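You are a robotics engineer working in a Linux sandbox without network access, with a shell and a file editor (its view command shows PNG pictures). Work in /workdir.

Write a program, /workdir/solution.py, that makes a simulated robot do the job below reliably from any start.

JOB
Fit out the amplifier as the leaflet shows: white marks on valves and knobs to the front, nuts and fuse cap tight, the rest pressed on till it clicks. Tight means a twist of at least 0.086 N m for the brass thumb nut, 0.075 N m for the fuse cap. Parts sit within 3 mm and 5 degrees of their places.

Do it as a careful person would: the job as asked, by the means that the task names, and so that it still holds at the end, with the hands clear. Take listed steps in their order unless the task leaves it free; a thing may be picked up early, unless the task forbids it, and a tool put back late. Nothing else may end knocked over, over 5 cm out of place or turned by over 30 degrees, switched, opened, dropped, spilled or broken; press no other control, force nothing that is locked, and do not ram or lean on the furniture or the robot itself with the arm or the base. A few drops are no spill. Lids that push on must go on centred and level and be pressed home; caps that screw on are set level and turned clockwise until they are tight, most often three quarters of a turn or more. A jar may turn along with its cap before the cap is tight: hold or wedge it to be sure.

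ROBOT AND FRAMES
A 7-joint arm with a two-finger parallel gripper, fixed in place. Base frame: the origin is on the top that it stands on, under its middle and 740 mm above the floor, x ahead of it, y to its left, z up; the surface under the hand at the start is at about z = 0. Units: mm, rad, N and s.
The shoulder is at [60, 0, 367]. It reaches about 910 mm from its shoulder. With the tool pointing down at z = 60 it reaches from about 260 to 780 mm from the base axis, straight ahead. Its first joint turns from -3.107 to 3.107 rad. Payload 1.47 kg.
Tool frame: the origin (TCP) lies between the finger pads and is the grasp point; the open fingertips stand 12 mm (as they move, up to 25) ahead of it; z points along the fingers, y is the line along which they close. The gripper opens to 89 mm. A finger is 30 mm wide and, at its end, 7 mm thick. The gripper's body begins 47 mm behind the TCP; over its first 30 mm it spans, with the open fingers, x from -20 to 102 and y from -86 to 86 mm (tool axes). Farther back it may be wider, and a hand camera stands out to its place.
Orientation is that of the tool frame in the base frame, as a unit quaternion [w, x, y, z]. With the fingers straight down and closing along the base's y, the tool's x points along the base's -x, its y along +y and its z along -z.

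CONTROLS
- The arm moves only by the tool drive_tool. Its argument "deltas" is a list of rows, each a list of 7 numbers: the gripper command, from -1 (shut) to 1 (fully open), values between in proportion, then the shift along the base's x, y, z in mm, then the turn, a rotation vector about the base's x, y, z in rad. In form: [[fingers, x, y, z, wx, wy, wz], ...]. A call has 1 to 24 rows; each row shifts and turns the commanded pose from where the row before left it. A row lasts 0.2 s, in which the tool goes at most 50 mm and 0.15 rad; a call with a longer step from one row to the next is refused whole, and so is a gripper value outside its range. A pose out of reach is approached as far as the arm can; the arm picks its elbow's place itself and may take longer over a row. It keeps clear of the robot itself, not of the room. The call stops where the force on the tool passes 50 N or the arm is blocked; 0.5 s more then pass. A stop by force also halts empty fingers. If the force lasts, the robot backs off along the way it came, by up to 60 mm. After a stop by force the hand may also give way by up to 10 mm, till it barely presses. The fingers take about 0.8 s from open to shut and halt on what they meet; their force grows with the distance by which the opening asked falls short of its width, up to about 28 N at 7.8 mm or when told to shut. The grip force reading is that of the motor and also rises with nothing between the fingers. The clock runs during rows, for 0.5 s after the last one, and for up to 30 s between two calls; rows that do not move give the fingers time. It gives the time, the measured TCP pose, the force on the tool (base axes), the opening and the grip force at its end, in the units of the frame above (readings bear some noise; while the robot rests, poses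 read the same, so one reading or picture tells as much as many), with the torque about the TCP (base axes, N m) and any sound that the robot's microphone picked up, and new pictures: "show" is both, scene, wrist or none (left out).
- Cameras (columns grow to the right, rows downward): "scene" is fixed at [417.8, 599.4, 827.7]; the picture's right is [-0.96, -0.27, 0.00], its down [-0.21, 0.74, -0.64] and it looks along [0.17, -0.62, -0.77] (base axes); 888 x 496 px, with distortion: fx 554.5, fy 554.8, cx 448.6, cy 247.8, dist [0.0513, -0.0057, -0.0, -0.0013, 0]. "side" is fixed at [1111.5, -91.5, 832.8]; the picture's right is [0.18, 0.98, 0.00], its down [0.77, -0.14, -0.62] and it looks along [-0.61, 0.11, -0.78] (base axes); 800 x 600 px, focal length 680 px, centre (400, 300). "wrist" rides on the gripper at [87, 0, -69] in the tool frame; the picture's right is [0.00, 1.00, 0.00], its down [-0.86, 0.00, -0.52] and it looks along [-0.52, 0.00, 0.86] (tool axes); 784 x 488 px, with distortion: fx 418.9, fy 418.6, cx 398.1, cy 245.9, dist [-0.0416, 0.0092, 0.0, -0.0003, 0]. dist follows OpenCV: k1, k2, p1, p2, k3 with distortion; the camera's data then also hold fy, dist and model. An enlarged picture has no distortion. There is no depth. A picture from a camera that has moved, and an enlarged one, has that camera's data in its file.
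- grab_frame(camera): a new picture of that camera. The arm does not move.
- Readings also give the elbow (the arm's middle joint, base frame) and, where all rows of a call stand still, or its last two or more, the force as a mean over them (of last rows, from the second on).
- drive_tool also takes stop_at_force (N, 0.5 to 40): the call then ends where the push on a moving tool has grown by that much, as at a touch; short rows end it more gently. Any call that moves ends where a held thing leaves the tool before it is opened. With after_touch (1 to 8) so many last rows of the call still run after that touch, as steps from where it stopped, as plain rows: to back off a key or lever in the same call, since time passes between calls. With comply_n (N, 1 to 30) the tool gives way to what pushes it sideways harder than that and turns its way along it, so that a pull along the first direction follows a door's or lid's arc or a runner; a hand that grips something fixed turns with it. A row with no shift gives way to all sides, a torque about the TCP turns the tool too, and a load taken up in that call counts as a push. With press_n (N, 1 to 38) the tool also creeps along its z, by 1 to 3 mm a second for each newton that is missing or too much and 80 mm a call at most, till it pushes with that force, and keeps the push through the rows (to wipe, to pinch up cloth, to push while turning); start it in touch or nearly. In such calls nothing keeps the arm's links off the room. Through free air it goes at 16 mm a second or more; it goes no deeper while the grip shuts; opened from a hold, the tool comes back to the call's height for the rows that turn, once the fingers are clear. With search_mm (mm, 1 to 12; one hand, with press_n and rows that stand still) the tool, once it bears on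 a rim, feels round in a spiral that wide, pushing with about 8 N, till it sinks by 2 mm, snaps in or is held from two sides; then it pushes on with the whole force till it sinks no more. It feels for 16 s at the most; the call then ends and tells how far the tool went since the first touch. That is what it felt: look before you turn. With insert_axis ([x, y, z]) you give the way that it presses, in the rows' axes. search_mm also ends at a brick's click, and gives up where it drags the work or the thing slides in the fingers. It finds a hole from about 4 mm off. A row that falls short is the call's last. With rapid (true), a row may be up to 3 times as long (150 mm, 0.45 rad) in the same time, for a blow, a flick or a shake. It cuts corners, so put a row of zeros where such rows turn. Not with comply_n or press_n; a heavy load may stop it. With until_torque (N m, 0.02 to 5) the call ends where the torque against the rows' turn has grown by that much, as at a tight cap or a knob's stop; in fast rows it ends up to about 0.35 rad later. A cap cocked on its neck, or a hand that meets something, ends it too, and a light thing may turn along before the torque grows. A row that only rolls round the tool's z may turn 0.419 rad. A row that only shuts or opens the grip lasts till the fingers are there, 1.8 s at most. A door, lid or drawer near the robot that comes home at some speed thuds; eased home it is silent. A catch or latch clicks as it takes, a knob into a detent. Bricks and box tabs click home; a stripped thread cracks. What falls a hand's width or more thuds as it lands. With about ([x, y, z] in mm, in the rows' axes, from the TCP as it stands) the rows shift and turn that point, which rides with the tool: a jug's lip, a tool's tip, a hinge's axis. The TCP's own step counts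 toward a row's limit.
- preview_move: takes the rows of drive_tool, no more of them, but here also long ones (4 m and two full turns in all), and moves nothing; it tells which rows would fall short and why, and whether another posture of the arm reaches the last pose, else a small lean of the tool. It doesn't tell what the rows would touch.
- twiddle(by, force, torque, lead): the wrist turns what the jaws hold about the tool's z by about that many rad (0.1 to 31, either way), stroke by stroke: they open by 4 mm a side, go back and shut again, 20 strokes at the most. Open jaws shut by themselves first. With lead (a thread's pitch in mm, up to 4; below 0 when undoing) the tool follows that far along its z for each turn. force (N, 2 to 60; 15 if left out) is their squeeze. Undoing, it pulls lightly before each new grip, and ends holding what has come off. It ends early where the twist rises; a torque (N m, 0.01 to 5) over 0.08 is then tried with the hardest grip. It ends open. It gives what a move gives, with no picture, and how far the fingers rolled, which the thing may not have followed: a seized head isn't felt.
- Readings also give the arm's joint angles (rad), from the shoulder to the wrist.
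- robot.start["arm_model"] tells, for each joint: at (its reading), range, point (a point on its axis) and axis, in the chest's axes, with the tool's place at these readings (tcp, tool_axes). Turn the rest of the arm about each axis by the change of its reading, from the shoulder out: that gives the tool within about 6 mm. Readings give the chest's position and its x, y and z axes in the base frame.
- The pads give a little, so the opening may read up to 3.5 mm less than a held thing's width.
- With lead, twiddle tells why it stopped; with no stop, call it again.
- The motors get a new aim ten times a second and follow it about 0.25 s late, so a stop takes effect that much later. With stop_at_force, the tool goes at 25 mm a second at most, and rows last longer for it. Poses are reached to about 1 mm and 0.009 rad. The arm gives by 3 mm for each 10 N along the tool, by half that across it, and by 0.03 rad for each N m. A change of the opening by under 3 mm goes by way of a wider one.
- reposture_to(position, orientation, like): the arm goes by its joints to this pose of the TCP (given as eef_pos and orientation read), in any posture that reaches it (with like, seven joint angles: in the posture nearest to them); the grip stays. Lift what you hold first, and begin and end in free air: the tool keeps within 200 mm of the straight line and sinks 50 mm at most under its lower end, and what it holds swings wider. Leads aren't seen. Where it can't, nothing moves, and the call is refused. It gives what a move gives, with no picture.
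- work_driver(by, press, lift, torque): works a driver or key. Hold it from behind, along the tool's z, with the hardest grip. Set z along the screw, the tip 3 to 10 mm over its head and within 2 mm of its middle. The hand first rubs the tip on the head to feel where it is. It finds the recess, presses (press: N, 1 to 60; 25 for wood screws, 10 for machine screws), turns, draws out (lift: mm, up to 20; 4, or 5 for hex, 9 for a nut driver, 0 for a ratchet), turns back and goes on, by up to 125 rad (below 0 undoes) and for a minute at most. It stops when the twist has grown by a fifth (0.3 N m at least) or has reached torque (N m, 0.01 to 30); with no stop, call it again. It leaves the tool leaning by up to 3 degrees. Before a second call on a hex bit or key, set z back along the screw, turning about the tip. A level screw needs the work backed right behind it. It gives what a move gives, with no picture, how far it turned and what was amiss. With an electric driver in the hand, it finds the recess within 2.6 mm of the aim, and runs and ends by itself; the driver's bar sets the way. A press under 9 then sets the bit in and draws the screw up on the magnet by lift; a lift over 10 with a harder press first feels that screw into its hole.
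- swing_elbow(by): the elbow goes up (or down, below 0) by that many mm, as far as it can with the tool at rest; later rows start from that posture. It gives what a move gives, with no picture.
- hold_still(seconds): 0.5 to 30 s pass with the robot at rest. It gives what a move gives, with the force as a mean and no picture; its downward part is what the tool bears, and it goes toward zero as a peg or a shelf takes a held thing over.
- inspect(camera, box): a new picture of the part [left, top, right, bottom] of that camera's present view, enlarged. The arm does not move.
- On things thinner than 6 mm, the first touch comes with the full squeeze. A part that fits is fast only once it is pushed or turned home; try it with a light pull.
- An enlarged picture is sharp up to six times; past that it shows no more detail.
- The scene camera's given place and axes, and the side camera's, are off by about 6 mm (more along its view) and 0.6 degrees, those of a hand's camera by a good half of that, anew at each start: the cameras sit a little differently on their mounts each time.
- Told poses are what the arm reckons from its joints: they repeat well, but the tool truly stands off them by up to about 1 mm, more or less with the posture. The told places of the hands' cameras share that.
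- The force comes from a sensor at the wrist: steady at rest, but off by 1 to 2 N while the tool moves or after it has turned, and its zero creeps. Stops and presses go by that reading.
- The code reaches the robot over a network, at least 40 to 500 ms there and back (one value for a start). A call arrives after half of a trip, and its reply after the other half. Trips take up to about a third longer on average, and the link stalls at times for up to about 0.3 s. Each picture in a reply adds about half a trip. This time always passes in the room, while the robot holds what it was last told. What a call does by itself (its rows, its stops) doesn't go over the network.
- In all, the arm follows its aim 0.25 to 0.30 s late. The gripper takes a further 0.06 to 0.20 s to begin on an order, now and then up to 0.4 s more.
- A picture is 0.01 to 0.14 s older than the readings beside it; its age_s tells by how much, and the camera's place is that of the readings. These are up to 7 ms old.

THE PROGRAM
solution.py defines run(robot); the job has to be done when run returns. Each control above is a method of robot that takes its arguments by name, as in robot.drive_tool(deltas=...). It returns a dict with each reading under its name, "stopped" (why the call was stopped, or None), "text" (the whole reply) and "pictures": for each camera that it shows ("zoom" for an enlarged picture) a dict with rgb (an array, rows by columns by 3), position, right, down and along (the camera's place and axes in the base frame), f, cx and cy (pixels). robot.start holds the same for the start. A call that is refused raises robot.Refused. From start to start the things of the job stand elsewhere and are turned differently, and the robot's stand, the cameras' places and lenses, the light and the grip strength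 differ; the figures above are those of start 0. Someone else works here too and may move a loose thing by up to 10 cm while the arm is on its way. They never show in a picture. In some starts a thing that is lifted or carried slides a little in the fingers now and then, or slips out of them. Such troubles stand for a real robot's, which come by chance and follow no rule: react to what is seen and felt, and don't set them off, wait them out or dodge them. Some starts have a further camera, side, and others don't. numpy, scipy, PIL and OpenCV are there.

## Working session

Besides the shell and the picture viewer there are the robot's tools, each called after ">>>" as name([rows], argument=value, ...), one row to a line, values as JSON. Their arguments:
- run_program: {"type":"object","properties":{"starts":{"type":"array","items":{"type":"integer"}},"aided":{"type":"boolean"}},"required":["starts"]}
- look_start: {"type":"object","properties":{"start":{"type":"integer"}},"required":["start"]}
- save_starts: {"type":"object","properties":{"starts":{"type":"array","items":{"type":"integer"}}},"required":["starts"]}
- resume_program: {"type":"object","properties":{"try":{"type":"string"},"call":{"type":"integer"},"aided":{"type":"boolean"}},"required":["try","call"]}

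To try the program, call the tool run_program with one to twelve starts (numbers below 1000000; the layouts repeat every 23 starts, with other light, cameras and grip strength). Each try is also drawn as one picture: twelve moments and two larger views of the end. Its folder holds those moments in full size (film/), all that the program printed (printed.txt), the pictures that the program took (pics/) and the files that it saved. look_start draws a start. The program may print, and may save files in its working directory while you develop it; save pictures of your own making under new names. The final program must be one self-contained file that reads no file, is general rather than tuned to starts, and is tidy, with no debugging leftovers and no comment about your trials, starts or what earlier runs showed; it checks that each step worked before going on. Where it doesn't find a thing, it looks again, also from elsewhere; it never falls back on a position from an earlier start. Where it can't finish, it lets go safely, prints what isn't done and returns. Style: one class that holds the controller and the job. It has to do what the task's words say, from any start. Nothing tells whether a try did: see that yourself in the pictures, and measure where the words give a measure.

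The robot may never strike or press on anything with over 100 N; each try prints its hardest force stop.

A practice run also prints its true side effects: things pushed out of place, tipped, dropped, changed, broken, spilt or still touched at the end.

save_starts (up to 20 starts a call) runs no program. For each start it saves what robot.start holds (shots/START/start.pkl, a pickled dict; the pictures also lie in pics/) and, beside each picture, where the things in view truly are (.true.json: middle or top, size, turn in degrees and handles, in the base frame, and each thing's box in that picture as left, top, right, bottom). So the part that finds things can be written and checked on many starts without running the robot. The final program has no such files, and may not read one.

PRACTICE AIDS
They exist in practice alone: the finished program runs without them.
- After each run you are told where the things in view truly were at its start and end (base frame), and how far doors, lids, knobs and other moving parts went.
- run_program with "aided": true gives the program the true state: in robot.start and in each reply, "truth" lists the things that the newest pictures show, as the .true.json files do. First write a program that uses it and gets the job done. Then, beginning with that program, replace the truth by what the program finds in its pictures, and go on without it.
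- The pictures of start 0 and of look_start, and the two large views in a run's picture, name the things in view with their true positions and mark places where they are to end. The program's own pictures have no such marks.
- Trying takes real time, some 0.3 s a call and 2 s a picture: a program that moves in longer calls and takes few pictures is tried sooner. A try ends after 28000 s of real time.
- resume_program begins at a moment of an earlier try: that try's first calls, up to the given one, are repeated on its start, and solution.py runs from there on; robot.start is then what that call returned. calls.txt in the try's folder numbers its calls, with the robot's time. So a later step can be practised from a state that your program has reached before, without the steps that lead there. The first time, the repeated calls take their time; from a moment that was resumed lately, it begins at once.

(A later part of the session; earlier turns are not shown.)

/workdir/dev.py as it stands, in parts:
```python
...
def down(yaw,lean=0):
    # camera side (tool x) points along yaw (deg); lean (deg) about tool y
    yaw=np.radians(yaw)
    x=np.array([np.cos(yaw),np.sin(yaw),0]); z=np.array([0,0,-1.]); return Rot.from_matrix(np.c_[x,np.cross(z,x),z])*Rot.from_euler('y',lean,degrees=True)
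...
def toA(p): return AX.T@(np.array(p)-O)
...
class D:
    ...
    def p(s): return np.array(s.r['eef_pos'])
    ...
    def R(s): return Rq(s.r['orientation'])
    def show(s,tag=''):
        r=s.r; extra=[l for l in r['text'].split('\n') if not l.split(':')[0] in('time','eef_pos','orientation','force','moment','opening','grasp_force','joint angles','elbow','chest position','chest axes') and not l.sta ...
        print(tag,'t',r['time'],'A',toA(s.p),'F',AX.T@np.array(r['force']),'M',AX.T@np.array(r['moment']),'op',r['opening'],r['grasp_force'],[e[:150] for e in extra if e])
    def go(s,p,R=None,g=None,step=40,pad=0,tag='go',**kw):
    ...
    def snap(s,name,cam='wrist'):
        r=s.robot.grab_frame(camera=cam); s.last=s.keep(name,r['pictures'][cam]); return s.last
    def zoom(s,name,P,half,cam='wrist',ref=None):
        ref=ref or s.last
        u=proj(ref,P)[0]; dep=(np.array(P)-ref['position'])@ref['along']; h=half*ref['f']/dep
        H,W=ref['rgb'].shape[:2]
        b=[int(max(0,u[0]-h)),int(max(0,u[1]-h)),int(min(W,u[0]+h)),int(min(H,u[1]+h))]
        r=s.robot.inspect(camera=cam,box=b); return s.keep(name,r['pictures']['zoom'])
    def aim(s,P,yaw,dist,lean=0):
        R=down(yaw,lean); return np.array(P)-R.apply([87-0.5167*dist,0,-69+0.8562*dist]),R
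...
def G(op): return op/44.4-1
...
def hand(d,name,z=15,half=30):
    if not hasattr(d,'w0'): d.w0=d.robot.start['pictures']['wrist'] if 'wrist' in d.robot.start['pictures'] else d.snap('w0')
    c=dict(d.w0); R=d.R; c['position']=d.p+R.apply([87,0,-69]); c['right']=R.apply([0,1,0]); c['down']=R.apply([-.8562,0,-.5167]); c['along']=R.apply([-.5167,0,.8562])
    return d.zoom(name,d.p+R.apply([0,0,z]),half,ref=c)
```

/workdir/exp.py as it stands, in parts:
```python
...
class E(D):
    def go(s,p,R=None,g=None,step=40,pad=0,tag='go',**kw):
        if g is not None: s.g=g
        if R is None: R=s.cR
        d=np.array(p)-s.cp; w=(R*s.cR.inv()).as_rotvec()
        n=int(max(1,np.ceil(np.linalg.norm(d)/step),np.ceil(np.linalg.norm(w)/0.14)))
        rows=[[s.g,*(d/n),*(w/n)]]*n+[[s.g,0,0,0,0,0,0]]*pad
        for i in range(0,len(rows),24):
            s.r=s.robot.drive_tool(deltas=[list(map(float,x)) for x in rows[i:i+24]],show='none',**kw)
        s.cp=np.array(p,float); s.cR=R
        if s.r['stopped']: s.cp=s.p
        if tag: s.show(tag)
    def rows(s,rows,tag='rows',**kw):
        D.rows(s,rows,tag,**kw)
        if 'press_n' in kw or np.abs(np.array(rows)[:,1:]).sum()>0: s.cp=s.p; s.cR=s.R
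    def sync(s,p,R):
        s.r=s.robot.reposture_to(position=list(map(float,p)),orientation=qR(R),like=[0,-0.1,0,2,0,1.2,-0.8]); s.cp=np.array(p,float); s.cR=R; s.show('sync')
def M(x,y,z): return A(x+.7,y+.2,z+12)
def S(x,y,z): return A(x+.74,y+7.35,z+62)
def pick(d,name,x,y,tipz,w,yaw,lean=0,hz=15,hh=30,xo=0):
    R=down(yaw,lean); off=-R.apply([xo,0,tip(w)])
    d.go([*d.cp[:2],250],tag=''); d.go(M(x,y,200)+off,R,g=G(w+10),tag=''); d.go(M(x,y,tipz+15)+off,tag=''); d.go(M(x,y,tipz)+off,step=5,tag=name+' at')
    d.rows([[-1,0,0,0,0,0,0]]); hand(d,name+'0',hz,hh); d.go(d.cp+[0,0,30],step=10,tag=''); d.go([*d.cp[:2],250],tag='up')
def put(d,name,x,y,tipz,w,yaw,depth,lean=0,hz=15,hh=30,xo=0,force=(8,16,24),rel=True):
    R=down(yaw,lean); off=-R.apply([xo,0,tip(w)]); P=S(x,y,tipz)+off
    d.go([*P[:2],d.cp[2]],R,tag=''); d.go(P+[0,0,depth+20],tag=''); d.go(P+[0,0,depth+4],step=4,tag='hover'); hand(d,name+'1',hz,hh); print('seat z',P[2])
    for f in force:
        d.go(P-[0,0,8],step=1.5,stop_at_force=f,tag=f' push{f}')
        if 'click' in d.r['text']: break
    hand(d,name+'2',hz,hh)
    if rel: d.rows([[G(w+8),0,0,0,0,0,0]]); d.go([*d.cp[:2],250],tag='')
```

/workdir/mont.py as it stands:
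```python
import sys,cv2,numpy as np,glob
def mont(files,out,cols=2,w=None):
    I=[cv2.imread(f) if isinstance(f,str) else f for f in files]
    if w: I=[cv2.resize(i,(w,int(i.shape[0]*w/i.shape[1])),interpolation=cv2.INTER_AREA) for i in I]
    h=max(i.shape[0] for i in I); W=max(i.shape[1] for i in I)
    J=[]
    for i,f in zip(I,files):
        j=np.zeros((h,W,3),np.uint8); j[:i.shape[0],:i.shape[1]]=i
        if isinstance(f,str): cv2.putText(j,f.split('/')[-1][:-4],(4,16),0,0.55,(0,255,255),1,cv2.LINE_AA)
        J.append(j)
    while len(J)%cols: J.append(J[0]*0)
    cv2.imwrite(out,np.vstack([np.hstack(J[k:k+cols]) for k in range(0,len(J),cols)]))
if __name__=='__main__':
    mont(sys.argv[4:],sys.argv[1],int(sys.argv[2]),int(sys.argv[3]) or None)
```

View /workdir/view/a.png

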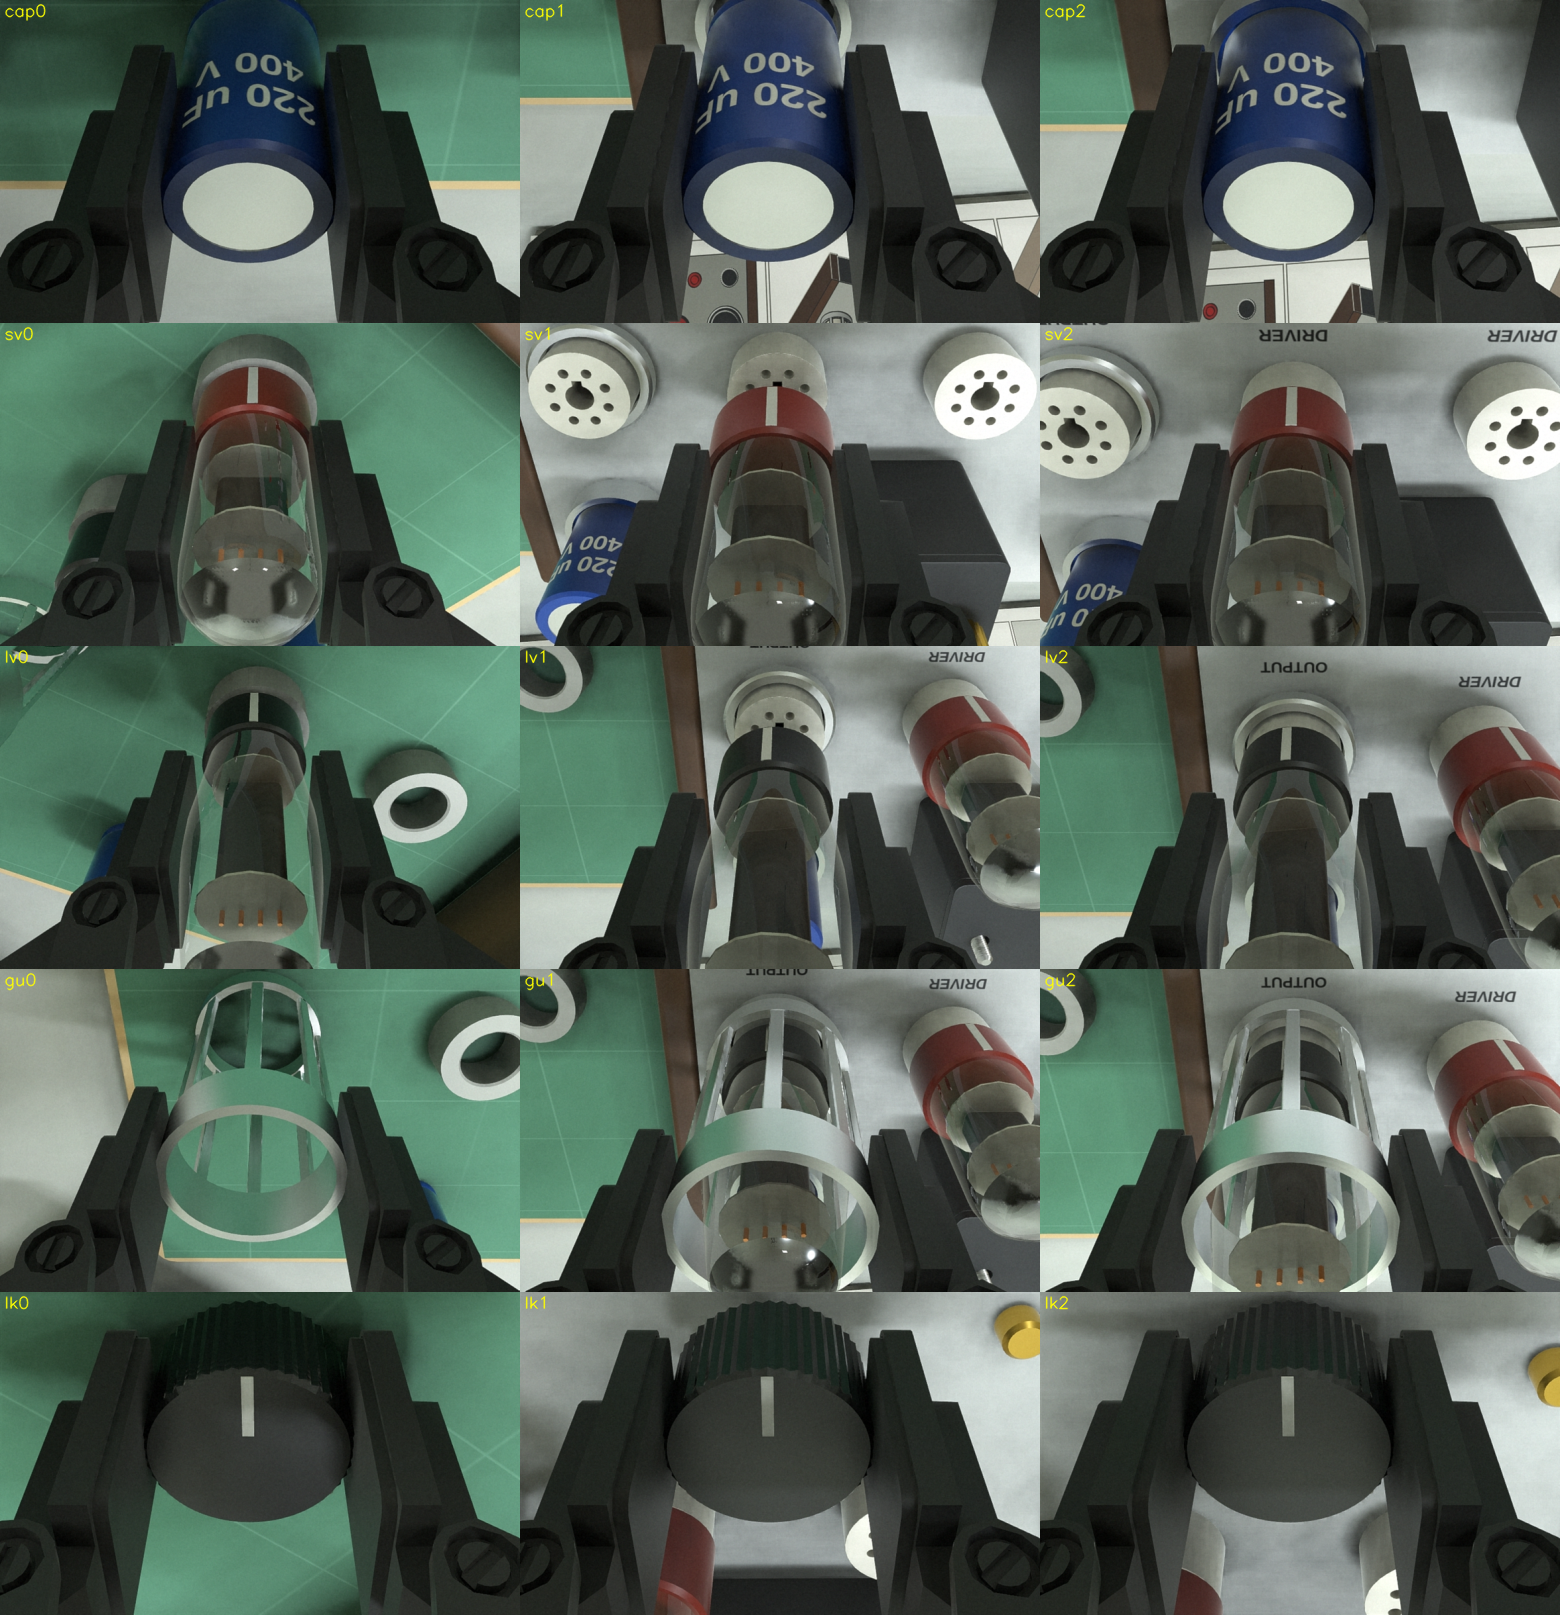

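```bash
cd /workdir; sed -i "s/if 'click' in d.r\['text'\]: break/if 'heard' in d.r['text']: break/; s/\[e\[:150\] for e in extra if e\]/[e[:60] for e in extra if e and not e.startswith('mean')]/" exp.py dev.py; cat > solution.py <<'EOF'
import sys; sys.path.insert(0,'/workdir')
from exp import *
def run(robot):
    d=E(robot); d.g=G(30); d.sync([480,0,280],down(45))
    d.go(*d.aim(M(-220,-100,15),20,200,-20)); d.snap('L1')
    for n,(x,y,z,h) in dict(fu=(-190,-100,16,22),fc=(-255,-100,12,22)).items(): d.zoom('L1_'+n,M(x,y,z),h)
    pick(d,'fu',-190,-100,23,6,20,hz=25,hh=20); put(d,'fu',-96,-54,23-8,6,45,26,hz=30,hh=22,force=(3,6,10))
    d.go(*d.aim(S(-96,-54,20),45,200,-10)); d.snap('F'); d.zoom('F_fu',S(-96,-54,18),22)
    pick(d,'le',-320,-100,3,17,-12,lean=20,hz=20,hh=20,xo=-6); print(d.r['joint angles'])
    d.go([600,-100,260],down(-12,20)); d.go([550,-20,260],down(-135,20))
    put(d,'le',-52,-54,3,17,-135,7,lean=20,hz=20,hh=20,xo=-6)
    d.go([550,-20,260],down(-10))
    pick(d,'fc',-255,-100,10,22,0,hz=15,hh=20); put(d,'fc',-96,-54,10+8,22,75,20,hz=20,hh=22,force=(4,),rel=False)
    d.rows([[-1,0,0,0,0,0,0]]*3,press_n=4)
    for i in range(3): d.rows([[-1,0,0,0,0,0,-0.12]]*3,press_n=4,until_torque=0.1)
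EOF
```

```text
(no output)
```

>>> resume_program(try="010_start0", call=165)

```text
start 0: the program ran to its end; ended at 477 s after 65 calls; force stops 1, the hardest at 50 N; side effects: amp fuse cap is still touched; picture: runs/011_start0/film.png
truly, at the start (base frame, mm): transformer cover middle [583.0, -216.0, 36.0], turned 138.0 degrees; long fuse middle [711.0, -74.0, 28.0], turned 135.0 degrees; brass thumb nut middle [640.0, -279.0, 19.0], turned 135.0 degrees; blue can capacitor middle [297.0, 64.0, 36.0], turned 135.0 degrees; small valve middle [636.0, -148.0, 53.0], turned 170.0 degrees; large valve middle [687.0, -199.0, 64.0], turned 114.0 degrees; valve guard middle [750.0, -255.0, 50.0], turned 135.0 degrees; brass thumb nut middle [679.0, -318.0, 19.0], turned 135.0 degrees; blue can capacitor middle [244.0, 117.0, 36.0], turned 135.0 degrees; small valve middle [368.0, 120.0, 53.0], turned 85.0 degrees; large valve middle [317.0, 171.0, 64.0], turned 165.0 degrees; valve guard middle [262.0, 233.0, 50.0], turned 135.0 degrees; fuse cap middle [757.0, -120.0, 24.0], turned 135.0 degrees; red lamp lens middle [803.0, -166.0, 20.0], turned 135.0 degrees; large volume knob middle [435.0, 202.0, 22.0], turned 175.0 degrees; small input knob middle [382.0, 255.0, 21.0], turned 110.0 degrees
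truly, at the end (base frame, mm): transformer cover middle [458.0, -59.0, 86.0], turned 135.0 degrees; long fuse middle [712.0, -74.0, 28.0], turned 141.0 degrees; brass thumb nut middle [472.0, -75.0, 116.0], turned 123.0 degrees; blue can capacitor middle [393.0, 4.0, 86.0], turned 135.0 degrees; small valve middle [636.0, -148.0, 53.0], turned 170.0 degrees; large valve middle [687.0, -199.0, 64.0], turned 114.0 degrees; valve guard middle [750.0, -255.0, 50.0], turned 135.0 degrees; brass thumb nut middle [679.0, -318.0, 19.0], turned 135.0 degrees; blue can capacitor middle [244.0, 117.0, 36.0], turned 135.0 degrees; small valve middle [479.0, 6.0, 103.0], turned 135.0 degrees; large valve middle [437.0, 48.0, 114.0], turned 135.0 degrees; valve guard middle [437.0, 48.0, 100.0], turned 135.0 degrees; fuse cap middle [607.0, -45.0, 89.0], turned 152.0 degrees; red lamp lens middle [575.0, -14.0, 70.0], turned 11.0 degrees; large volume knob middle [539.0, 23.0, 75.0], turned 135.0 degrees; small input knob middle [489.0, 72.0, 74.0], turned 135.0 degrees
 [-0.08 -0.05 -0.01] op 16.8 27.6 ['stops so far: 1, the hardest at 50 N']
up t 430.2 A [-316.22  -97.72  249.5 ] F [-0.07 -0.07 -0.3 ] M [ 0.    0.01 -0.01] op 16.8 28.2 ['stops so far: 1, the hardest at 50 N']
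[-0.122, 0.808, -0.145, 1.246, 0.145, 0.675, -0.168]
go t 432.2 A [-128.76   -2.47  260.4 ] F [ 0.28  0.   -0.2 ] M [ 0.    0.04 -0.01] op 16.8 28.1 ['stops so far: 1, the hardest at 50 N']
go t 436.1 A [-37.97 -24.68 260.5 ] F [-0.07 -0.21 -0.1 ] M [ 0.06 -0.02  0.03] op 16.8 28.3 ['stops so far: 1, the hardest at 50 N']
hover t 440.2 A [-51.19 -49.92 101.5 ] F [-0.28 -0.28 -0.2 ] M [ 0.06 -0.05  0.01] op 16.8 28.3 ['stops so far: 1, the hardest at 50 N']
seat z 90.50471296559591
 push8 t 443.3 A [-51.97 -49.71  91.4 ] F [0.07 0.35 0.7 ] M [-0.01  0.06  0.01] op 16.8 27.7 ['heard: snap', 'stops so far: 1, the hardest at 50 N', 'stopped in row 11: the force on the tool changed by as much ']
rows t 444.7 A [-50.77 -50.2   91.8 ] F [0.   0.14 0.5 ] M [-0.01  0.01  0.  ] op 24.9 0.0 ['heard: pop', 'stops so far: 1, the hardest at 50 N']
go t 450.1 A [-37.19 -25.03 259.  ] F [ 0.07  0.07 -0.3 ] M [-0.04  0.04 -0.04] op 24.9 0.1 ['stops so far: 1, the hardest at 50 N']
fc at t 456.2 A [-253.92 -100.06   46.1 ] F [ 0.21  0.35 -0.2 ] M [-0.08  0.04 -0.03] op 32.1 0.1 ['stops so far: 1, the hardest at 50 N']
rows t 457.5 A [-253.92 -100.06   45.9 ] F [ 0.28  0.42 -0.2 ] M [-0.09  0.05 -0.04] op 21.6 28.3 ['stops so far: 1, the hardest at 50 N']
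up t 461.8 A [-253.85 -100.55  248.4 ] F [-0.21  0.07 -0.3 ] M [-0.05 -0.02 -0.04] op 21.6 27.7 ['stops so far: 1, the hardest at 50 N']
hover t 468.2 A [-95.53 -47.45 127.  ] F [-0.07  0.21 -0.2 ] M [-0.05  0.01 -0.03] op 21.6 27.9 ['stops so far: 1, the hardest at 50 N']
seat z 104.92362433464518
 push4 t 471.6 A [-95.32 -46.81 110.6 ] F [-0.21  0.64 -0.1 ] M [-0.06 -0.03 -0.02] op 21.6 28.1 ['stops so far: 1, the hardest at 50 N', 'stopped in row 13: the force on the tool changed by as much ']
rows t 473.2 A [-95.39 -46.88 110.6 ] F [1.63 3.32 4.6 ] M [ 0.06 -0.06 -0.01] op 21.6 27.7 ['stops so far: 1, the hardest at 50 N']
rows t 474.5 A [-95.32 -46.81 110.4 ] F [2.55 2.55 3.  ] M [-0.04  0.03  0.  ] op 21.6 27.3 ['stops so far: 1, the hardest at 50 N']
rows t 475.9 A [-95.25 -46.88 110.4 ] F [2.55 3.11 2.4 ] M [-0.05  0.02 -0.01] op 21.3 28.1 ['stops so far: 1, the hardest at 50 N']
rows t 477.2 A [-95.18 -47.09 110.3 ] F [2.62 2.9  2.9 ] M [0.   0.01 0.  ] op 21.3 28.1 ['stops so far: 1, the hardest at 50 N']
```

```bash
cd /workdir; R=runs/011_start0; sed "s/'stops so far[^']*'//" $R/printed.txt | head -16 | cut -c1-200; python3 mont.py view/a.png 3 520 $R/L1_*.png $R/F_fu.png $R/fu?.png $R/le?.png $R/fc?.png; tail -66 $R/calls.txt | tr '\n' ';' | sed 's/drive_tool/d/g'
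```

```text
sync t 378.6 A [ 25.03  10.89 279.9 ] F [0.64 0.07 0.1 ] M [-0.01  0.09  0.  ] op 30.0 0.1 []
go t 381.2 A [-186.11 -113.84  150.2 ] F [ 0.    0.57 -0.1 ] M [-0.08 -0.01 -0.01] op 30.0 0.1 ['out of reach, approached as far as the arm can: row 8 (row 8']
fu at t 390.0 A [-192.26  -96.94   62.6 ] F [-0.07  3.89  5.7 ] M [ 0.06  0.06 -0.01] op 17.7 1.0 []
rows t 395.7 A [-190.35 -100.13   67.5 ] F [ 5.73  4.6  14.3 ] M [ 0.04 -0.06  0.  ] op 0.0 8.6 []
up t 399.2 A [-189.01  -99.91  250.7 ] F [0.28 0.28 0.  ] M [-0.04  0.04  0.  ] op 0.0 22.8 []
hover t 403.6 A [-95.46 -46.81 132.9 ] F [ 0.21 -0.07  0.3 ] M [0.01 0.03 0.  ] op 0.0 22.7 []
seat z 101.6317477313466
 push3 t 410.1 A [-95.25 -46.6  104.9 ] F [0.28 0.   0.6 ] M [ 0.05 -0.01 -0.01] op 0.0 22.4 [, 'stopped in row 2: the force on the tool changed by as much a']
 push6 t 411.5 A [-95.25 -46.6  104.9 ] F [0.35 0.21 0.7 ] M [ 0.01  0.   -0.01] op 0.0 22.8 [, 'stopped in row 4: the force on the tool changed by as much a']
 push10 t 413.2 A [-95.32 -46.67 104.9 ] F [0.28 0.28 1.1 ] M [ 0.02 -0.02  0.  ] op 0.0 22.9 [, 'stopped in row 5: the force on the tool changed by as much a']
rows t 414.7 A [-95.32 -46.67 104.8 ] F [ 0.   0.  -0.1] M [0. 0. 0.] op 14.1 0.1 []
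go t 418.2 A [-95.11 -80.12 180.2 ] F [-0.07  0.21 -0.4 ] M [-0.03 -0.01  0.  ] op 14.1 0.1 []
le at t 425.6 A [-317.42  -97.79   41.4 ] F [0.57 0.71 1.1 ] M [-0.04 -0.06  0.02] op 26.7 0.1 []
rows t 426.9 A [-316.93  -98.43   41.3 ] F [ 0.85 -1.56  2.  ] M [-0.08 -0.05 -0.01] op 16.8 27.6 []
up t 430.2 A [-316.22  -97.72  249.5 ] F [-0.07 -0.07 -0.3 ] M [ 0.    0.01 -0.01] op 16.8 28.2 []
[-0.122, 0.808, -0.145, 1.246, 0.145, 0.675, -0.168]
165 377.3 s d;166 378.6 s reposture_to;167 381.2 s d;168 381.4 s grab_frame;169 381.7 s inspect;170 381.9 s inspect;171 383.3 s d;172 384.8 s d;173 386.3 s d;174 390.0 s d;175 395.7 s d;176 395.9 s grab_frame;177 396.1 s inspect;178 397.5 s d;179 399.2 s d;180 400.8 s d;181 402.1 s d;182 403.6 s d;183 403.8 s inspect;184 408.8 s d;185 410.1 s d;186 411.5 s d;187 413.2 s d;188 413.3 s inspect;189 414.7 s d;190 416.3 s d;191 418.2 s d;192 418.3 s grab_frame;193 418.6 s inspect;194 419.8 s d;195 422.3 s d;196 424.2 s d;197 425.6 s d;198 426.9 s d;199 427.1 s inspect;200 428.5 s d;201 430.2 s d;202 432.2 s d;203 436.1 s d;204 437.2 s d;205 438.7 s d;206 440.2 s d;207 440.4 s inspect;208 443.3 s d;209 443.5 s inspect;210 444.7 s d;211 446.2 s d;212 450.1 s d;213 451.1 s d;214 453.0 s d;215 454.9 s d;216 456.2 s d;217 457.5 s d;218 457.7 s inspect;219 459.3 s d;220 461.8 s d;221 465.3 s d;222 466.7 s d;223 468.2 s d;224 468.3 s inspect;225 471.6 s d;226 471.8 s inspect;227 473.2 s d;228 474.5 s d;229 475.9 s d;230 477.2 s d;
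```

View /workdir/view/a.png

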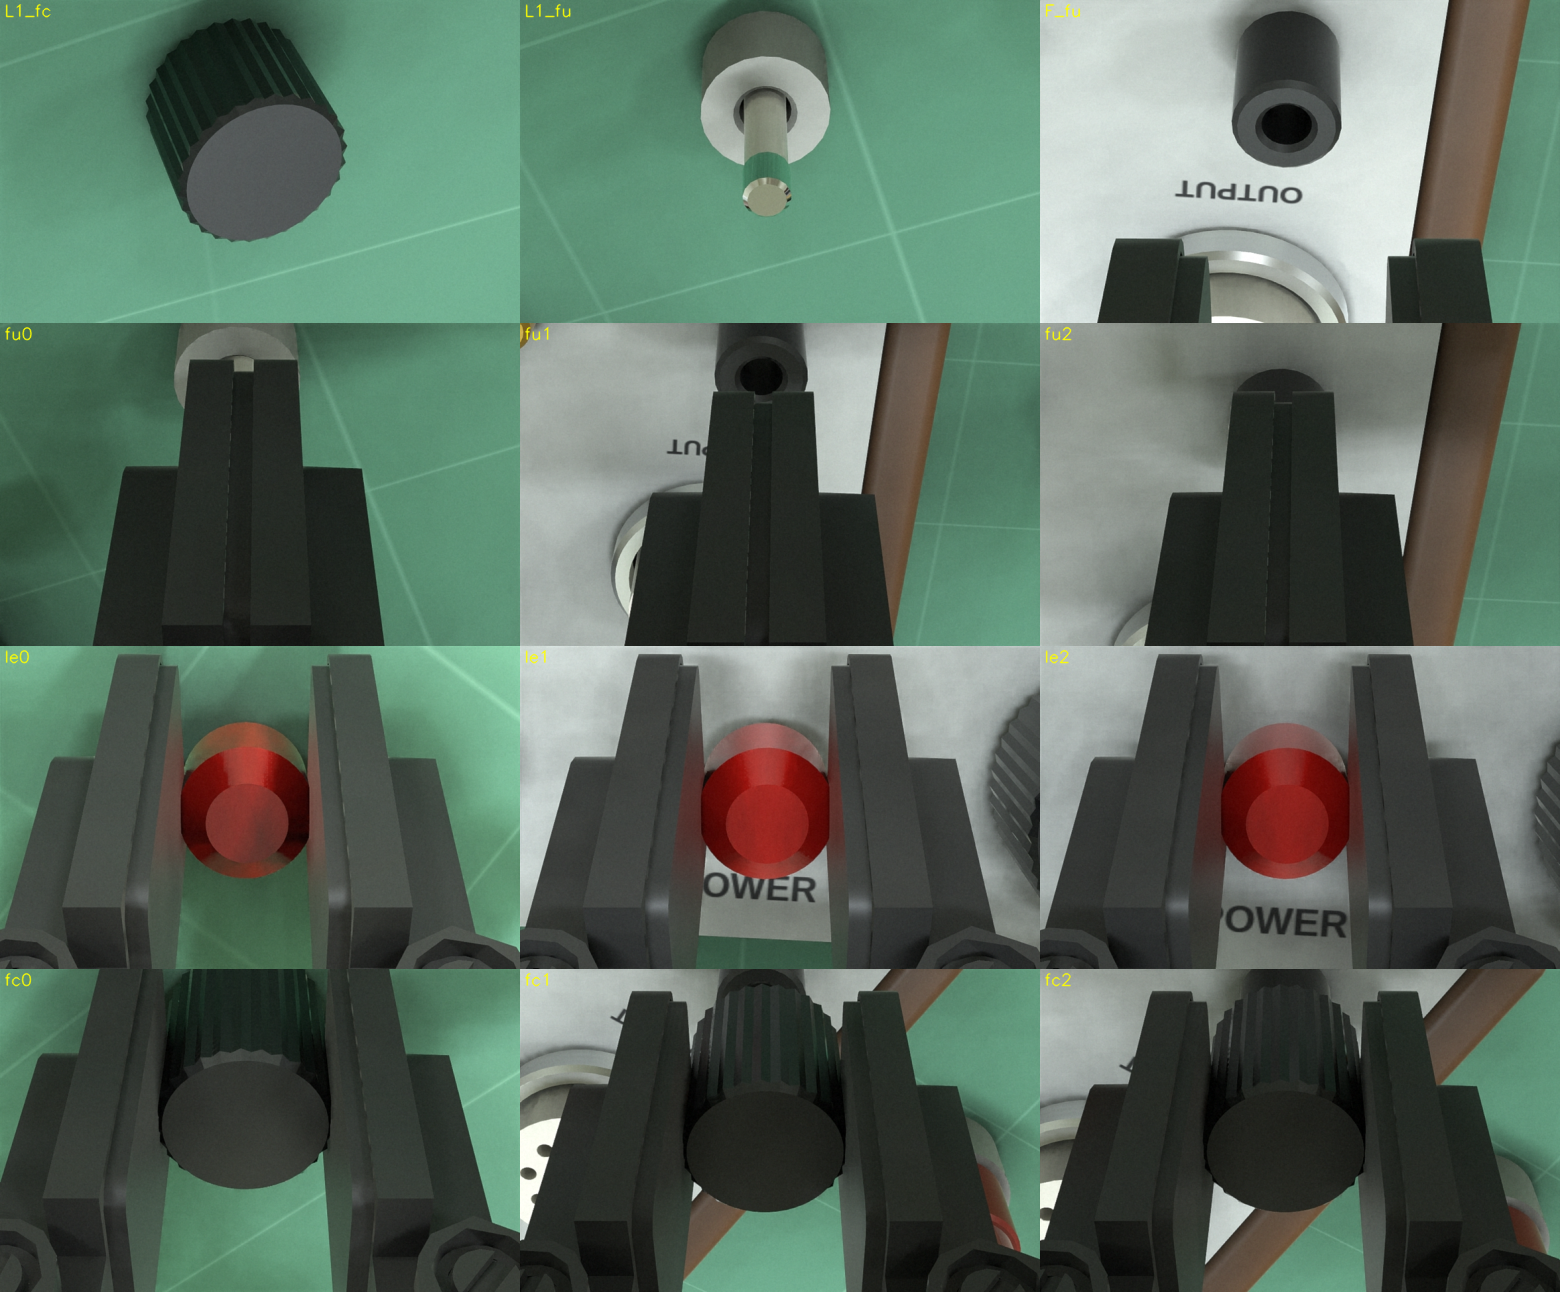

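```bash
cd /workdir; python3 - <<'EOF'
s=open('exp.py').read()
s=s.replace("if s.r['stopped']: s.cp=s.p","if s.r['stopped'] or np.linalg.norm(s.p-s.cp)>2: s.cp=s.p; s.cR=s.R\n        else: s.cp=(s.cp+s.p)/2; s.cR=Rot.concatenate([s.cR,s.R]).mean()")
open('exp.py','w').write(s)
s=open('dev.py').read()
s=s.replace("not e.startswith('mean')","not e.startswith(('mean','stops so'))")
open('dev.py','w').write(s)
EOF
cat > solution.py <<'EOF'
import sys,time; sys.path.insert(0,'/workdir')
from exp import *
def run(robot):
    t0=time.time()
    d=E(robot); d.g=G(30); d.sync([480,0,280],down(45))
    print(robot.preview_move(deltas=[[0,400,0,-200,0,0,0]])); print(robot.preview_move(deltas=[[0,10,0,0,0,0,0]]))
    pick(d,'fu',-190,-100,23,6,20,hz=25,hh=20); put(d,'fu',-96,-54,23-8,6,45,26,hz=30,hh=22,force=(3,6))
    d.go(*d.aim(S(-96,-54,20),45,200,-10)); d.snap('F'); d.zoom('F_fu',S(-96,-54,18),22)
    pick(d,'fc',-255,-100,10,22,0,hz=15,hh=20); put(d,'fc',-96,-54,10+8,22,85,20,hz=20,hh=22,force=(4,),rel=False)
    def yaw(): return np.degrees(np.arctan2(*d.R.apply([1,0,0])[1::-1]))
    def row(g,dz,w,n,tag=None,**kw):
        d.r=robot.drive_tool(deltas=[[g,0,0,dz/n,0,0,w/n]]*n,show='none',**kw)
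        if tag: print(tag,'t',d.r['time'],'yaw %.1f'%yaw(),'z',d.p[2],'Fz',d.r['force'][2],'Mz',d.r['moment'][2],d.r['opening'],(d.r['stopped'] or '')[:70],[l for l in d.r['text'].split('\n') if 'heard' in l])
    def screw(stroke,w,n,N,pitch):
        for i in range(N):
            y0=yaw(); m0=d.r['moment'][2]
            row(-1,0,-stroke,n,'turn m0=%.2f'%m0,press_n=3,until_torque=0.05)
            if d.r['stopped']: break
            row(G(w+6),0,0,1); row(G(w+6),0,stroke,int(np.ceil(stroke/0.41))); row(-1,0,0,1,' grip')
        for i in range(14):
            row(-1,0,-0.04,1,'step')
            if 'crack' in d.r['text']: break
        row(G(w+6),0,0,1,'open')
    screw(1.4,22,7,20,1)
    d.cp=d.p; d.cR=d.R; d.g=G(28); hand(d,'fcdone',20,22); d.go(d.p+[0,0,150]); print('real',time.time()-t0)
    pick(d,'nut',-340,95,5,18,-10,hz=18,hh=16); d.go([480,-40,260],down(45));put(d,'nut',22,62,5+47,18,125,9,hz=20,hh=20,force=(3,),rel=False)
    screw(2.8,18,8,16,0.8); print('real',time.time()-t0)
EOF
```

```text
(no output)
```

>>> resume_program(try="010_start0", call=165)

```text
start 0: the program ran to its end; ended at 588 s after 148 calls; force stops 0; side effects: amp cover is still touched; picture: runs/012_start0/film.png
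truly, at the start (base frame, mm): transformer cover middle [583.0, -216.0, 36.0], turned 138.0 degrees; long fuse middle [711.0, -74.0, 28.0], turned 135.0 degrees; brass thumb nut middle [640.0, -279.0, 19.0], turned 135.0 degrees; blue can capacitor middle [297.0, 64.0, 36.0], turned 135.0 degrees; small valve middle [636.0, -148.0, 53.0], turned 170.0 degrees; large valve middle [687.0, -199.0, 64.0], turned 114.0 degrees; valve guard middle [750.0, -255.0, 50.0], turned 135.0 degrees; brass thumb nut middle [679.0, -318.0, 19.0], turned 135.0 degrees; blue can capacitor middle [244.0, 117.0, 36.0], turned 135.0 degrees; small valve middle [368.0, 120.0, 53.0], turned 85.0 degrees; large valve middle [317.0, 171.0, 64.0], turned 165.0 degrees; valve guard middle [262.0, 233.0, 50.0], turned 135.0 degrees; fuse cap middle [757.0, -120.0, 24.0], turned 135.0 degrees; red lamp lens middle [803.0, -166.0, 20.0], turned 135.0 degrees; large volume knob middle [435.0, 202.0, 22.0], turned 175.0 degrees; small input knob middle [382.0, 255.0, 21.0], turned 110.0 degrees
truly, at the end (base frame, mm): transformer cover middle [457.0, -59.0, 86.0], turned 135.0 degrees; long fuse middle [607.0, -46.0, 78.0], turned 157.0 degrees; brass thumb nut middle [472.0, -75.0, 116.0], turned 123.0 degrees; blue can capacitor middle [393.0, 4.0, 86.0], turned 135.0 degrees; small valve middle [636.0, -148.0, 53.0], turned 170.0 degrees; large valve middle [687.0, -199.0, 64.0], turned 114.0 degrees; valve guard middle [750.0, -255.0, 50.0], turned 135.0 degrees; brass thumb nut middle [441.0, -44.0, 118.0], turned 166.0 degrees; blue can capacitor middle [244.0, 117.0, 36.0], turned 135.0 degrees; small valve middle [479.0, 6.0, 103.0], turned 135.0 degrees; large valve middle [437.0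, 48.0, 114.0], turned 135.0 degrees; valve guard middle [437.0, 48.0, 100.0], turned 135.0 degrees; fuse cap middle [607.0, -45.0, 86.0], turned -140.0 degrees; red lamp lens middle [803.0, -166.0, 20.0], turned 135.0 degrees; large volume knob middle [539.0, 23.0, 75.0], turned 135.0 degrees; small input knob middle [489.0, 72.0, 74.0], turned 135.0 degrees

real 231.27732634544373
nut at t 506.4 A [-339.55   95.18   42.5 ] F [ 0.   0.  -0.2] M [-0.01 -0.01 -0.01] op 27.6 0.1 []
rows t 507.7 A [-339.48   95.11   42.4 ] F [-0.14 -0.    0.1 ] M [-0.03 -0.03 -0.01] op 17.1 27.8 []
up t 511.8 A [-338.63   96.38  248.6 ] F [ 0.14  0.   -0.9 ] M [-0.02  0.02 -0.01] op 17.1 27.4 []
go t 514.4 A [ -2.19  38.25 261.5 ] F [ 0.21  0.07 -0.1 ] M [-0.04  0.01  0.  ] op 17.1 28.4 []
hover t 520.1 A [ 22.13  68.94 151.4 ] F [-0.07 -0.07 -0.4 ] M [0.03 0.   0.01] op 17.1 28.2 []
seat z 138.96
 push3 t 522.4 A [ 22.49  69.3  144.7 ] F [ 0.21 -0.07  0.4 ] M [0.03 0.01 0.01] op 17.1 28.1 ['stopped in row 7: the force on the tool changed by as much a']
turn m0=0.01 t 525.0 yaw -35.7 z 144.3 Fz 3.0 Mz 0.0 17.1  []
 grip t 530.0 yaw 124.9 z 143.6 Fz 0.1 Mz 0.0 18.0  []
turn m0=0.00 t 532.8 yaw -35.7 z 143.2 Fz 2.9 Mz -0.01 18.0  []
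 grip t 537.3 yaw 125.0 z 142.2 Fz 0.0 Mz 0.01 17.1  []
turn m0=0.01 t 539.6 yaw -35.6 z 141.8 Fz 3.2 Mz -0.01 17.1  []
 grip t 544.2 yaw 125.0 z 140.2 Fz 0.0 Mz 0.0 18.0  []
turn m0=0.00 t 546.5 yaw -35.6 z 139.9 Fz 3.0 Mz -0.01 18.0  []
 grip t 551.1 yaw 125.1 z 139.2 Fz -0.1 Mz 0.01 17.7  []
turn m0=0.01 t 553.4 yaw -35.5 z 138.8 Fz 2.6 Mz -0.01 17.7  []
 grip t 557.9 yaw 125.3 z 137.3 Fz -0.3 Mz 0.0 18.0  []
turn m0=0.00 t 560.2 yaw -35.7 z 137.0 Fz 2.6 Mz -0.01 18.0  []
 grip t 564.8 yaw 125.2 z 135.9 Fz 0.1 Mz 0.02 17.7  []
turn m0=0.02 t 567.1 yaw -35.4 z 135.5 Fz 3.0 Mz -0.01 17.7  []
 grip t 571.8 yaw 125.2 z 134.4 Fz -0.2 Mz 0.0 17.7  []
turn m0=0.00 t 573.0 yaw 101.4 z 134.3 Fz -0.1 Mz -0.02 17.7 stopped in row 3: the torque grew by the amount asked; the commanded p []
step t 573.9 yaw 99.4 z 134.3 Fz -0.2 Mz 0.0 17.7  []
step t 574.9 yaw 97.0 z 134.3 Fz -0.1 Mz 0.0 17.7  []
step t 575.8 yaw 94.8 z 134.3 Fz -0.1 Mz 0.01 17.7  []
step t 576.7 yaw 92.4 z 134.3 Fz 0.0 Mz 0.01 17.7  []
step t 577.6 yaw 90.2 z 134.3 Fz -0.3 Mz 0.01 17.7  []
step t 578.5 yaw 87.9 z 134.3 Fz 0.1 Mz 0.01 17.7  []
step t 579.4 yaw 85.4 z 134.3 Fz 0.0 Mz 0.0 17.7  []
step t 580.3 yaw 83.1 z 134.3 Fz 0.1 Mz 0.01 17.7  []
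step t 581.3 yaw 80.9 z 134.3 Fz -0.1 Mz 0.01 17.7  []
step t 582.2 yaw 78.7 z 134.3 Fz -0.1 Mz 0.01 17.7  []
step t 583.1 yaw 76.4 z 134.3 Fz 0.0 Mz 0.01 17.7  []
step t 584.0 yaw 74.2 z 134.3 Fz -0.1 Mz 0.01 17.7  []
step t 585.0 yaw 71.8 z 134.3 Fz -0.1 Mz 0.02 17.7  []
step t 585.9 yaw 69.4 z 134.3 Fz -0.2 Mz 0.0 17.7  []
open t 587.5 yaw 69.4 z 134.2 Fz 0.0 Mz -0.02 23.7  []
real 390.1353642940521
```

```bash
cd /workdir; R=$(ls -d runs/*|tail -1); cut -c1-330 $R/printed.txt | grep -v '^ grip'
```

```text
sync t 378.6 A [ 25.1   10.82 280.  ] F [0.49 0.07 0.1 ] M [-0.01  0.06  0.  ] op 30.0 0.0 []
{'stopped': None, 'text': 'would fall short: row 1 (row 1: the arm is stretched; short by 107.0 mm and 0.0 rad; no clear posture reaches the last pose from here)', 'would fall short': 'row 1 (row 1: the arm is stretched; short by 107.0 mm and 0.0 rad; no clear posture reaches the last pose from here)', 'pictures': {}}
{'stopped': None, 'text': 'every row is in reach', 'every row is in reach': '', 'pictures': {}}
fu at t 385.5 A [-189.86  -99.77   59.4 ] F [0.28 0.14 0.1 ] M [-0.03  0.04  0.  ] op 15.9 0.1 []
rows t 386.8 A [-189.86  -99.63   59.1 ] F [0.28 0.28 0.1 ] M [-0.06  0.05  0.  ] op 6.0 27.6 []
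up t 390.5 A [-189.08  -99.56  249.7 ] F [0.28 0.28 0.2 ] M [-0.05  0.04 -0.01] op 6.0 27.5 []
hover t 395.2 A [-95.46 -46.67 131.7 ] F [0.14 0.28 0.3 ] M [-0.05  0.01  0.  ] op 6.0 27.4 []
seat z 101.6317477313466
 push3 t 400.8 A [-95.74 -47.09 109.2 ] F [ 0.21 -0.07  0.5 ] M [0.01 0.   0.  ] op 6.0 27.6 ['stopped in row 2: the force on the tool changed by as much a']
 push6 t 402.3 A [-95.74 -47.09 109.2 ] F [0.07 0.21 0.7 ] M [-0.   -0.01 -0.01] op 6.0 27.4 ['stopped in row 4: the force on the tool changed by as much a']
rows t 403.7 A [-95.74 -47.09 109.1 ] F [-0.14 -0.14  0.  ] M [ 0.01 -0.02  0.  ] op 14.1 0.0 []
go t 406.4 A [-94.89 -80.19 179.4 ] F [-0.28 -0.14 -0.2 ] M [-0.   -0.03 -0.01] op 14.1 0.0 []
fc at t 414.1 A [-254.2   -99.63   47.7 ] F [-0.14 -0.    0.3 ] M [-0.01 -0.02  0.  ] op 32.1 0.1 []
rows t 416.2 A [-253.71  -99.7    47.2 ] F [ 0.    0.14 -0.2 ] M [-0.03 -0.    0.  ] op 21.3 27.4 []
up t 420.3 A [-253.71  -99.7   248.4 ] F [0. 0. 0.] M [-0.01 -0.01 -0.01] op 21.3 27.7 []
hover t 427.1 A [-95.74 -46.24 129.5 ] F [-0.21  0.21 -0.2 ] M [-0.02 -0.02  0.  ] op 21.3 27.4 []
seat z 104.92362433464518
 push4 t 430.7 A [-95.74 -46.53 111.7 ] F [-0.21 -0.35 -0.4 ] M [0.   0.06 0.  ] op 21.3 28.1 ['stopped in row 13: the force on the tool changed by as much ']
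turn m0=0.00 t 433.1 yaw 4.2 z 111.3 Fz 2.8 Mz 0.01 21.3  []
turn m0=0.00 t 439.7 yaw 4.2 z 109.5 Fz 3.0 Mz 0.01 21.9  []
turn m0=0.00 t 446.2 yaw 4.4 z 108.4 Fz 2.7 Mz 0.0 21.9  []
turn m0=0.00 t 452.3 yaw 4.2 z 107.3 Fz 2.7 Mz 0.01 21.3  []
turn m0=0.01 t 458.9 yaw 4.2 z 105.7 Fz 2.9 Mz 0.01 21.9  []
turn m0=0.00 t 465.0 yaw 4.4 z 103.8 Fz 2.6 Mz 0.0 21.9  []
turn m0=-0.02 t 471.0 yaw 4.4 z 102.0 Fz 2.6 Mz -0.01 21.3  []
turn m0=0.01 t 477.1 yaw 4.2 z 100.4 Fz 2.6 Mz 0.01 21.6  []
turn m0=-0.01 t 483.2 yaw 23.1 z 99.4 Fz 0.6 Mz -0.08 21.9 stopped in row 7: the torque grew by the amount asked; the commanded p []
step t 484.2 yaw 21.1 z 99.4 Fz -0.3 Mz 0.05 21.9  []
step t 485.1 yaw 18.8 z 99.4 Fz 0.0 Mz 0.01 21.9  []
step t 486.0 yaw 16.8 z 99.4 Fz 0.3 Mz 0.09 21.9  []
step t 486.9 yaw 14.1 z 99.4 Fz -0.2 Mz 0.09 21.9  []
step t 487.8 yaw 11.9 z 99.3 Fz -0.3 Mz 0.1 21.9  []
step t 488.8 yaw 9.8 z 99.3 Fz -0.4 Mz 0.09 21.9  []
step t 489.7 yaw 7.6 z 99.3 Fz -0.2 Mz 0.1 21.9  []
step t 490.6 yaw 5.0 z 99.2 Fz 0.0 Mz 0.11 21.6  []
step t 491.5 yaw 2.7 z 99.2 Fz -0.3 Mz 0.1 21.6  []
step t 492.4 yaw 0.5 z 99.2 Fz -0.3 Mz 0.1 21.6  []
step t 493.3 yaw -1.7 z 99.2 Fz 0.0 Mz 0.11 21.6  []
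step t 494.2 yaw -3.7 z 99.2 Fz -0.3 Mz 0.24 21.3  []
step t 495.2 yaw -5.8 z 99.2 Fz -0.1 Mz 0.32 21.3  []
step t 496.1 yaw -8.0 z 99.2 Fz 0.1 Mz 0.41 21.3  []
open t 497.2 yaw -8.7 z 98.7 Fz 0.0 Mz -0.01 27.6  []
go t 499.0 A [-94.12 -46.03 249.1 ] F [-0.07  0.07  0.2 ] M [-0.02 -0.01  0.  ] op 27.6 0.0 []
real 231.27732634544373
nut at t 506.4 A [-339.55   95.18   42.5 ] F [ 0.   0.  -0.2] M [-0.01 -0.01 -0.01] op 27.6 0.1 []
rows t 507.7 A [-339.48   95.11   42.4 ] F [-0.14 -0.    0.1 ] M [-0.03 -0.03 -0.01] op 17.1 27.8 []
up t 511.8 A [-338.63   96.38  248.6 ] F [ 0.14  0.   -0.9 ] M [-0.02  0.02 -0.01] op 17.1 27.4 []
go t 514.4 A [ -2.19  38.25 261.5 ] F [ 0.21  0.07 -0.1 ] M [-0.04  0.01  0.  ] op 17.1 28.4 []
hover t 520.1 A [ 22.13  68.94 151.4 ] F [-0.07 -0.07 -0.4 ] M [0.03 0.   0.01] op 17.1 28.2 []
seat z 138.96
 push3 t 522.4 A [ 22.49  69.3  144.7 ] F [ 0.21 -0.07  0.4 ] M [0.03 0.01 0.01] op 17.1 28.1 ['stopped in row 7: the force on the tool changed by as much a']
turn m0=0.01 t 525.0 yaw -35.7 z 144.3 Fz 3.0 Mz 0.0 17.1  []
turn m0=0.00 t 532.8 yaw -35.7 z 143.2 Fz 2.9 Mz -0.01 18.0  []
turn m0=0.01 t 539.6 yaw -35.6 z 141.8 Fz 3.2 Mz -0.01 17.1  []
turn m0=0.00 t 546.5 yaw -35.6 z 139.9 Fz 3.0 Mz -0.01 18.0  []
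turn m0=0.01 t 553.4 yaw -35.5 z 138.8 Fz 2.6 Mz -0.01 17.7  []
turn m0=0.00 t 560.2 yaw -35.7 z 137.0 Fz 2.6 Mz -0.01 18.0  []
turn m0=0.02 t 567.1 yaw -35.4 z 135.5 Fz 3.0 Mz -0.01 17.7  []
turn m0=0.00 t 573.0 yaw 101.4 z 134.3 Fz -0.1 Mz -0.02 17.7 stopped in row 3: the torque grew by the amount asked; the commanded p []
step t 573.9 yaw 99.4 z 134.3 Fz -0.2 Mz 0.0 17.7  []
step t 574.9 yaw 97.0 z 134.3 Fz -0.1 Mz 0.0 17.7  []
step t 575.8 yaw 94.8 z 134.3 Fz -0.1 Mz 0.01 17.7  []
step t 576.7 yaw 92.4 z 134.3 Fz 0.0 Mz 0.01 17.7  []
step t 577.6 yaw 90.2 z 134.3 Fz -0.3 Mz 0.01 17.7  []
step t 578.5 yaw 87.9 z 134.3 Fz 0.1 Mz 0.01 17.7  []
step t 579.4 yaw 85.4 z 134.3 Fz 0.0 Mz 0.0 17.7  []
step t 580.3 yaw 83.1 z 134.3 Fz 0.1 Mz 0.01 17.7  []
step t 581.3 yaw 80.9 z 134.3 Fz -0.1 Mz 0.01 17.7  []
step t 582.2 yaw 78.7 z 134.3 Fz -0.1 Mz 0.01 17.7  []
step t 583.1 yaw 76.4 z 134.3 Fz 0.0 Mz 0.01 17.7  []
step t 584.0 yaw 74.2 z 134.3 Fz -0.1 Mz 0.01 17.7  []
step t 585.0 yaw 71.8 z 134.3 Fz -0.1 Mz 0.02 17.7  []
step t 585.9 yaw 69.4 z 134.3 Fz -0.2 Mz 0.0 17.7  []
open t 587.5 yaw 69.4 z 134.2 Fz 0.0 Mz -0.02 23.7  []
real 390.1353642940521
```

```bash
cd /workdir; cat > solution.py <<'EOF'
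import sys,time; sys.path.insert(0,'/workdir')
from exp import *
def run(robot):
    d=E(robot); d.g=G(30); d.sync([480,0,280],down(45))
    def yaw(): return np.degrees(np.arctan2(*d.R.apply([1,0,0])[1::-1]))
    def call(rows,tag=None,**kw):
        d.r=robot.drive_tool(deltas=[list(map(float,r)) for r in rows],show='none',**kw)
        if tag: print(tag,'t',d.r['time'],'yaw %.1f'%yaw(),'p',toA(d.p),'F',d.r['force'],'Mz',d.r['moment'][2],d.r['opening'],d.r['grasp_force'],(d.r['stopped'] or '')[:30],[l for l in d.r['text'].split('\n') if 'heard' in l])
    roll=lambda g,w,n:[[g,0,0,0,0,0,w/n]]*n
    pick(d,'nut',-340,95,5,18,-10,hz=18,hh=16); d.go([480,-40,260],down(45));put(d,'nut',22,62,5+47,18,150,9,hz=20,hh=20,force=(3,),rel=False)
    P=d.p.copy(); y0=yaw()
    call(roll(-1,-5.4,14),'first',press_n=3,until_torque=0.05); turned=5.4
    for i in range(9):
        e=P-[0,0,turned/6.283*.8]-d.p
        call([[G(24),0,0,0,0,0,0]]+roll(G(24),5.4,14)+[[G(24),*e,0,0,0],[G(15),0,0,0,0,0,0]],'back')
        call(roll(G(15),-5.4,14),'turn',until_torque=0.05); turned+=5.4
        if d.r['stopped']: break
    e=P-[0,0,4.8]-d.p; b=np.radians((y0-yaw())%360)
    call([[G(24),0,0,0,0,0,0]]+roll(G(24),b,14)+[[G(24),*e,0,0,0]],'back'); call(roll(-1,0,1),'grip')
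    for i in range(22):
        call(roll(-1,-0.04,1),'step')
        if 'crack' in d.r['text']: break
    call(roll(G(24),0,1),'open'); hand(d,'done',20,20)
EOF
```

```text
(no output)
```

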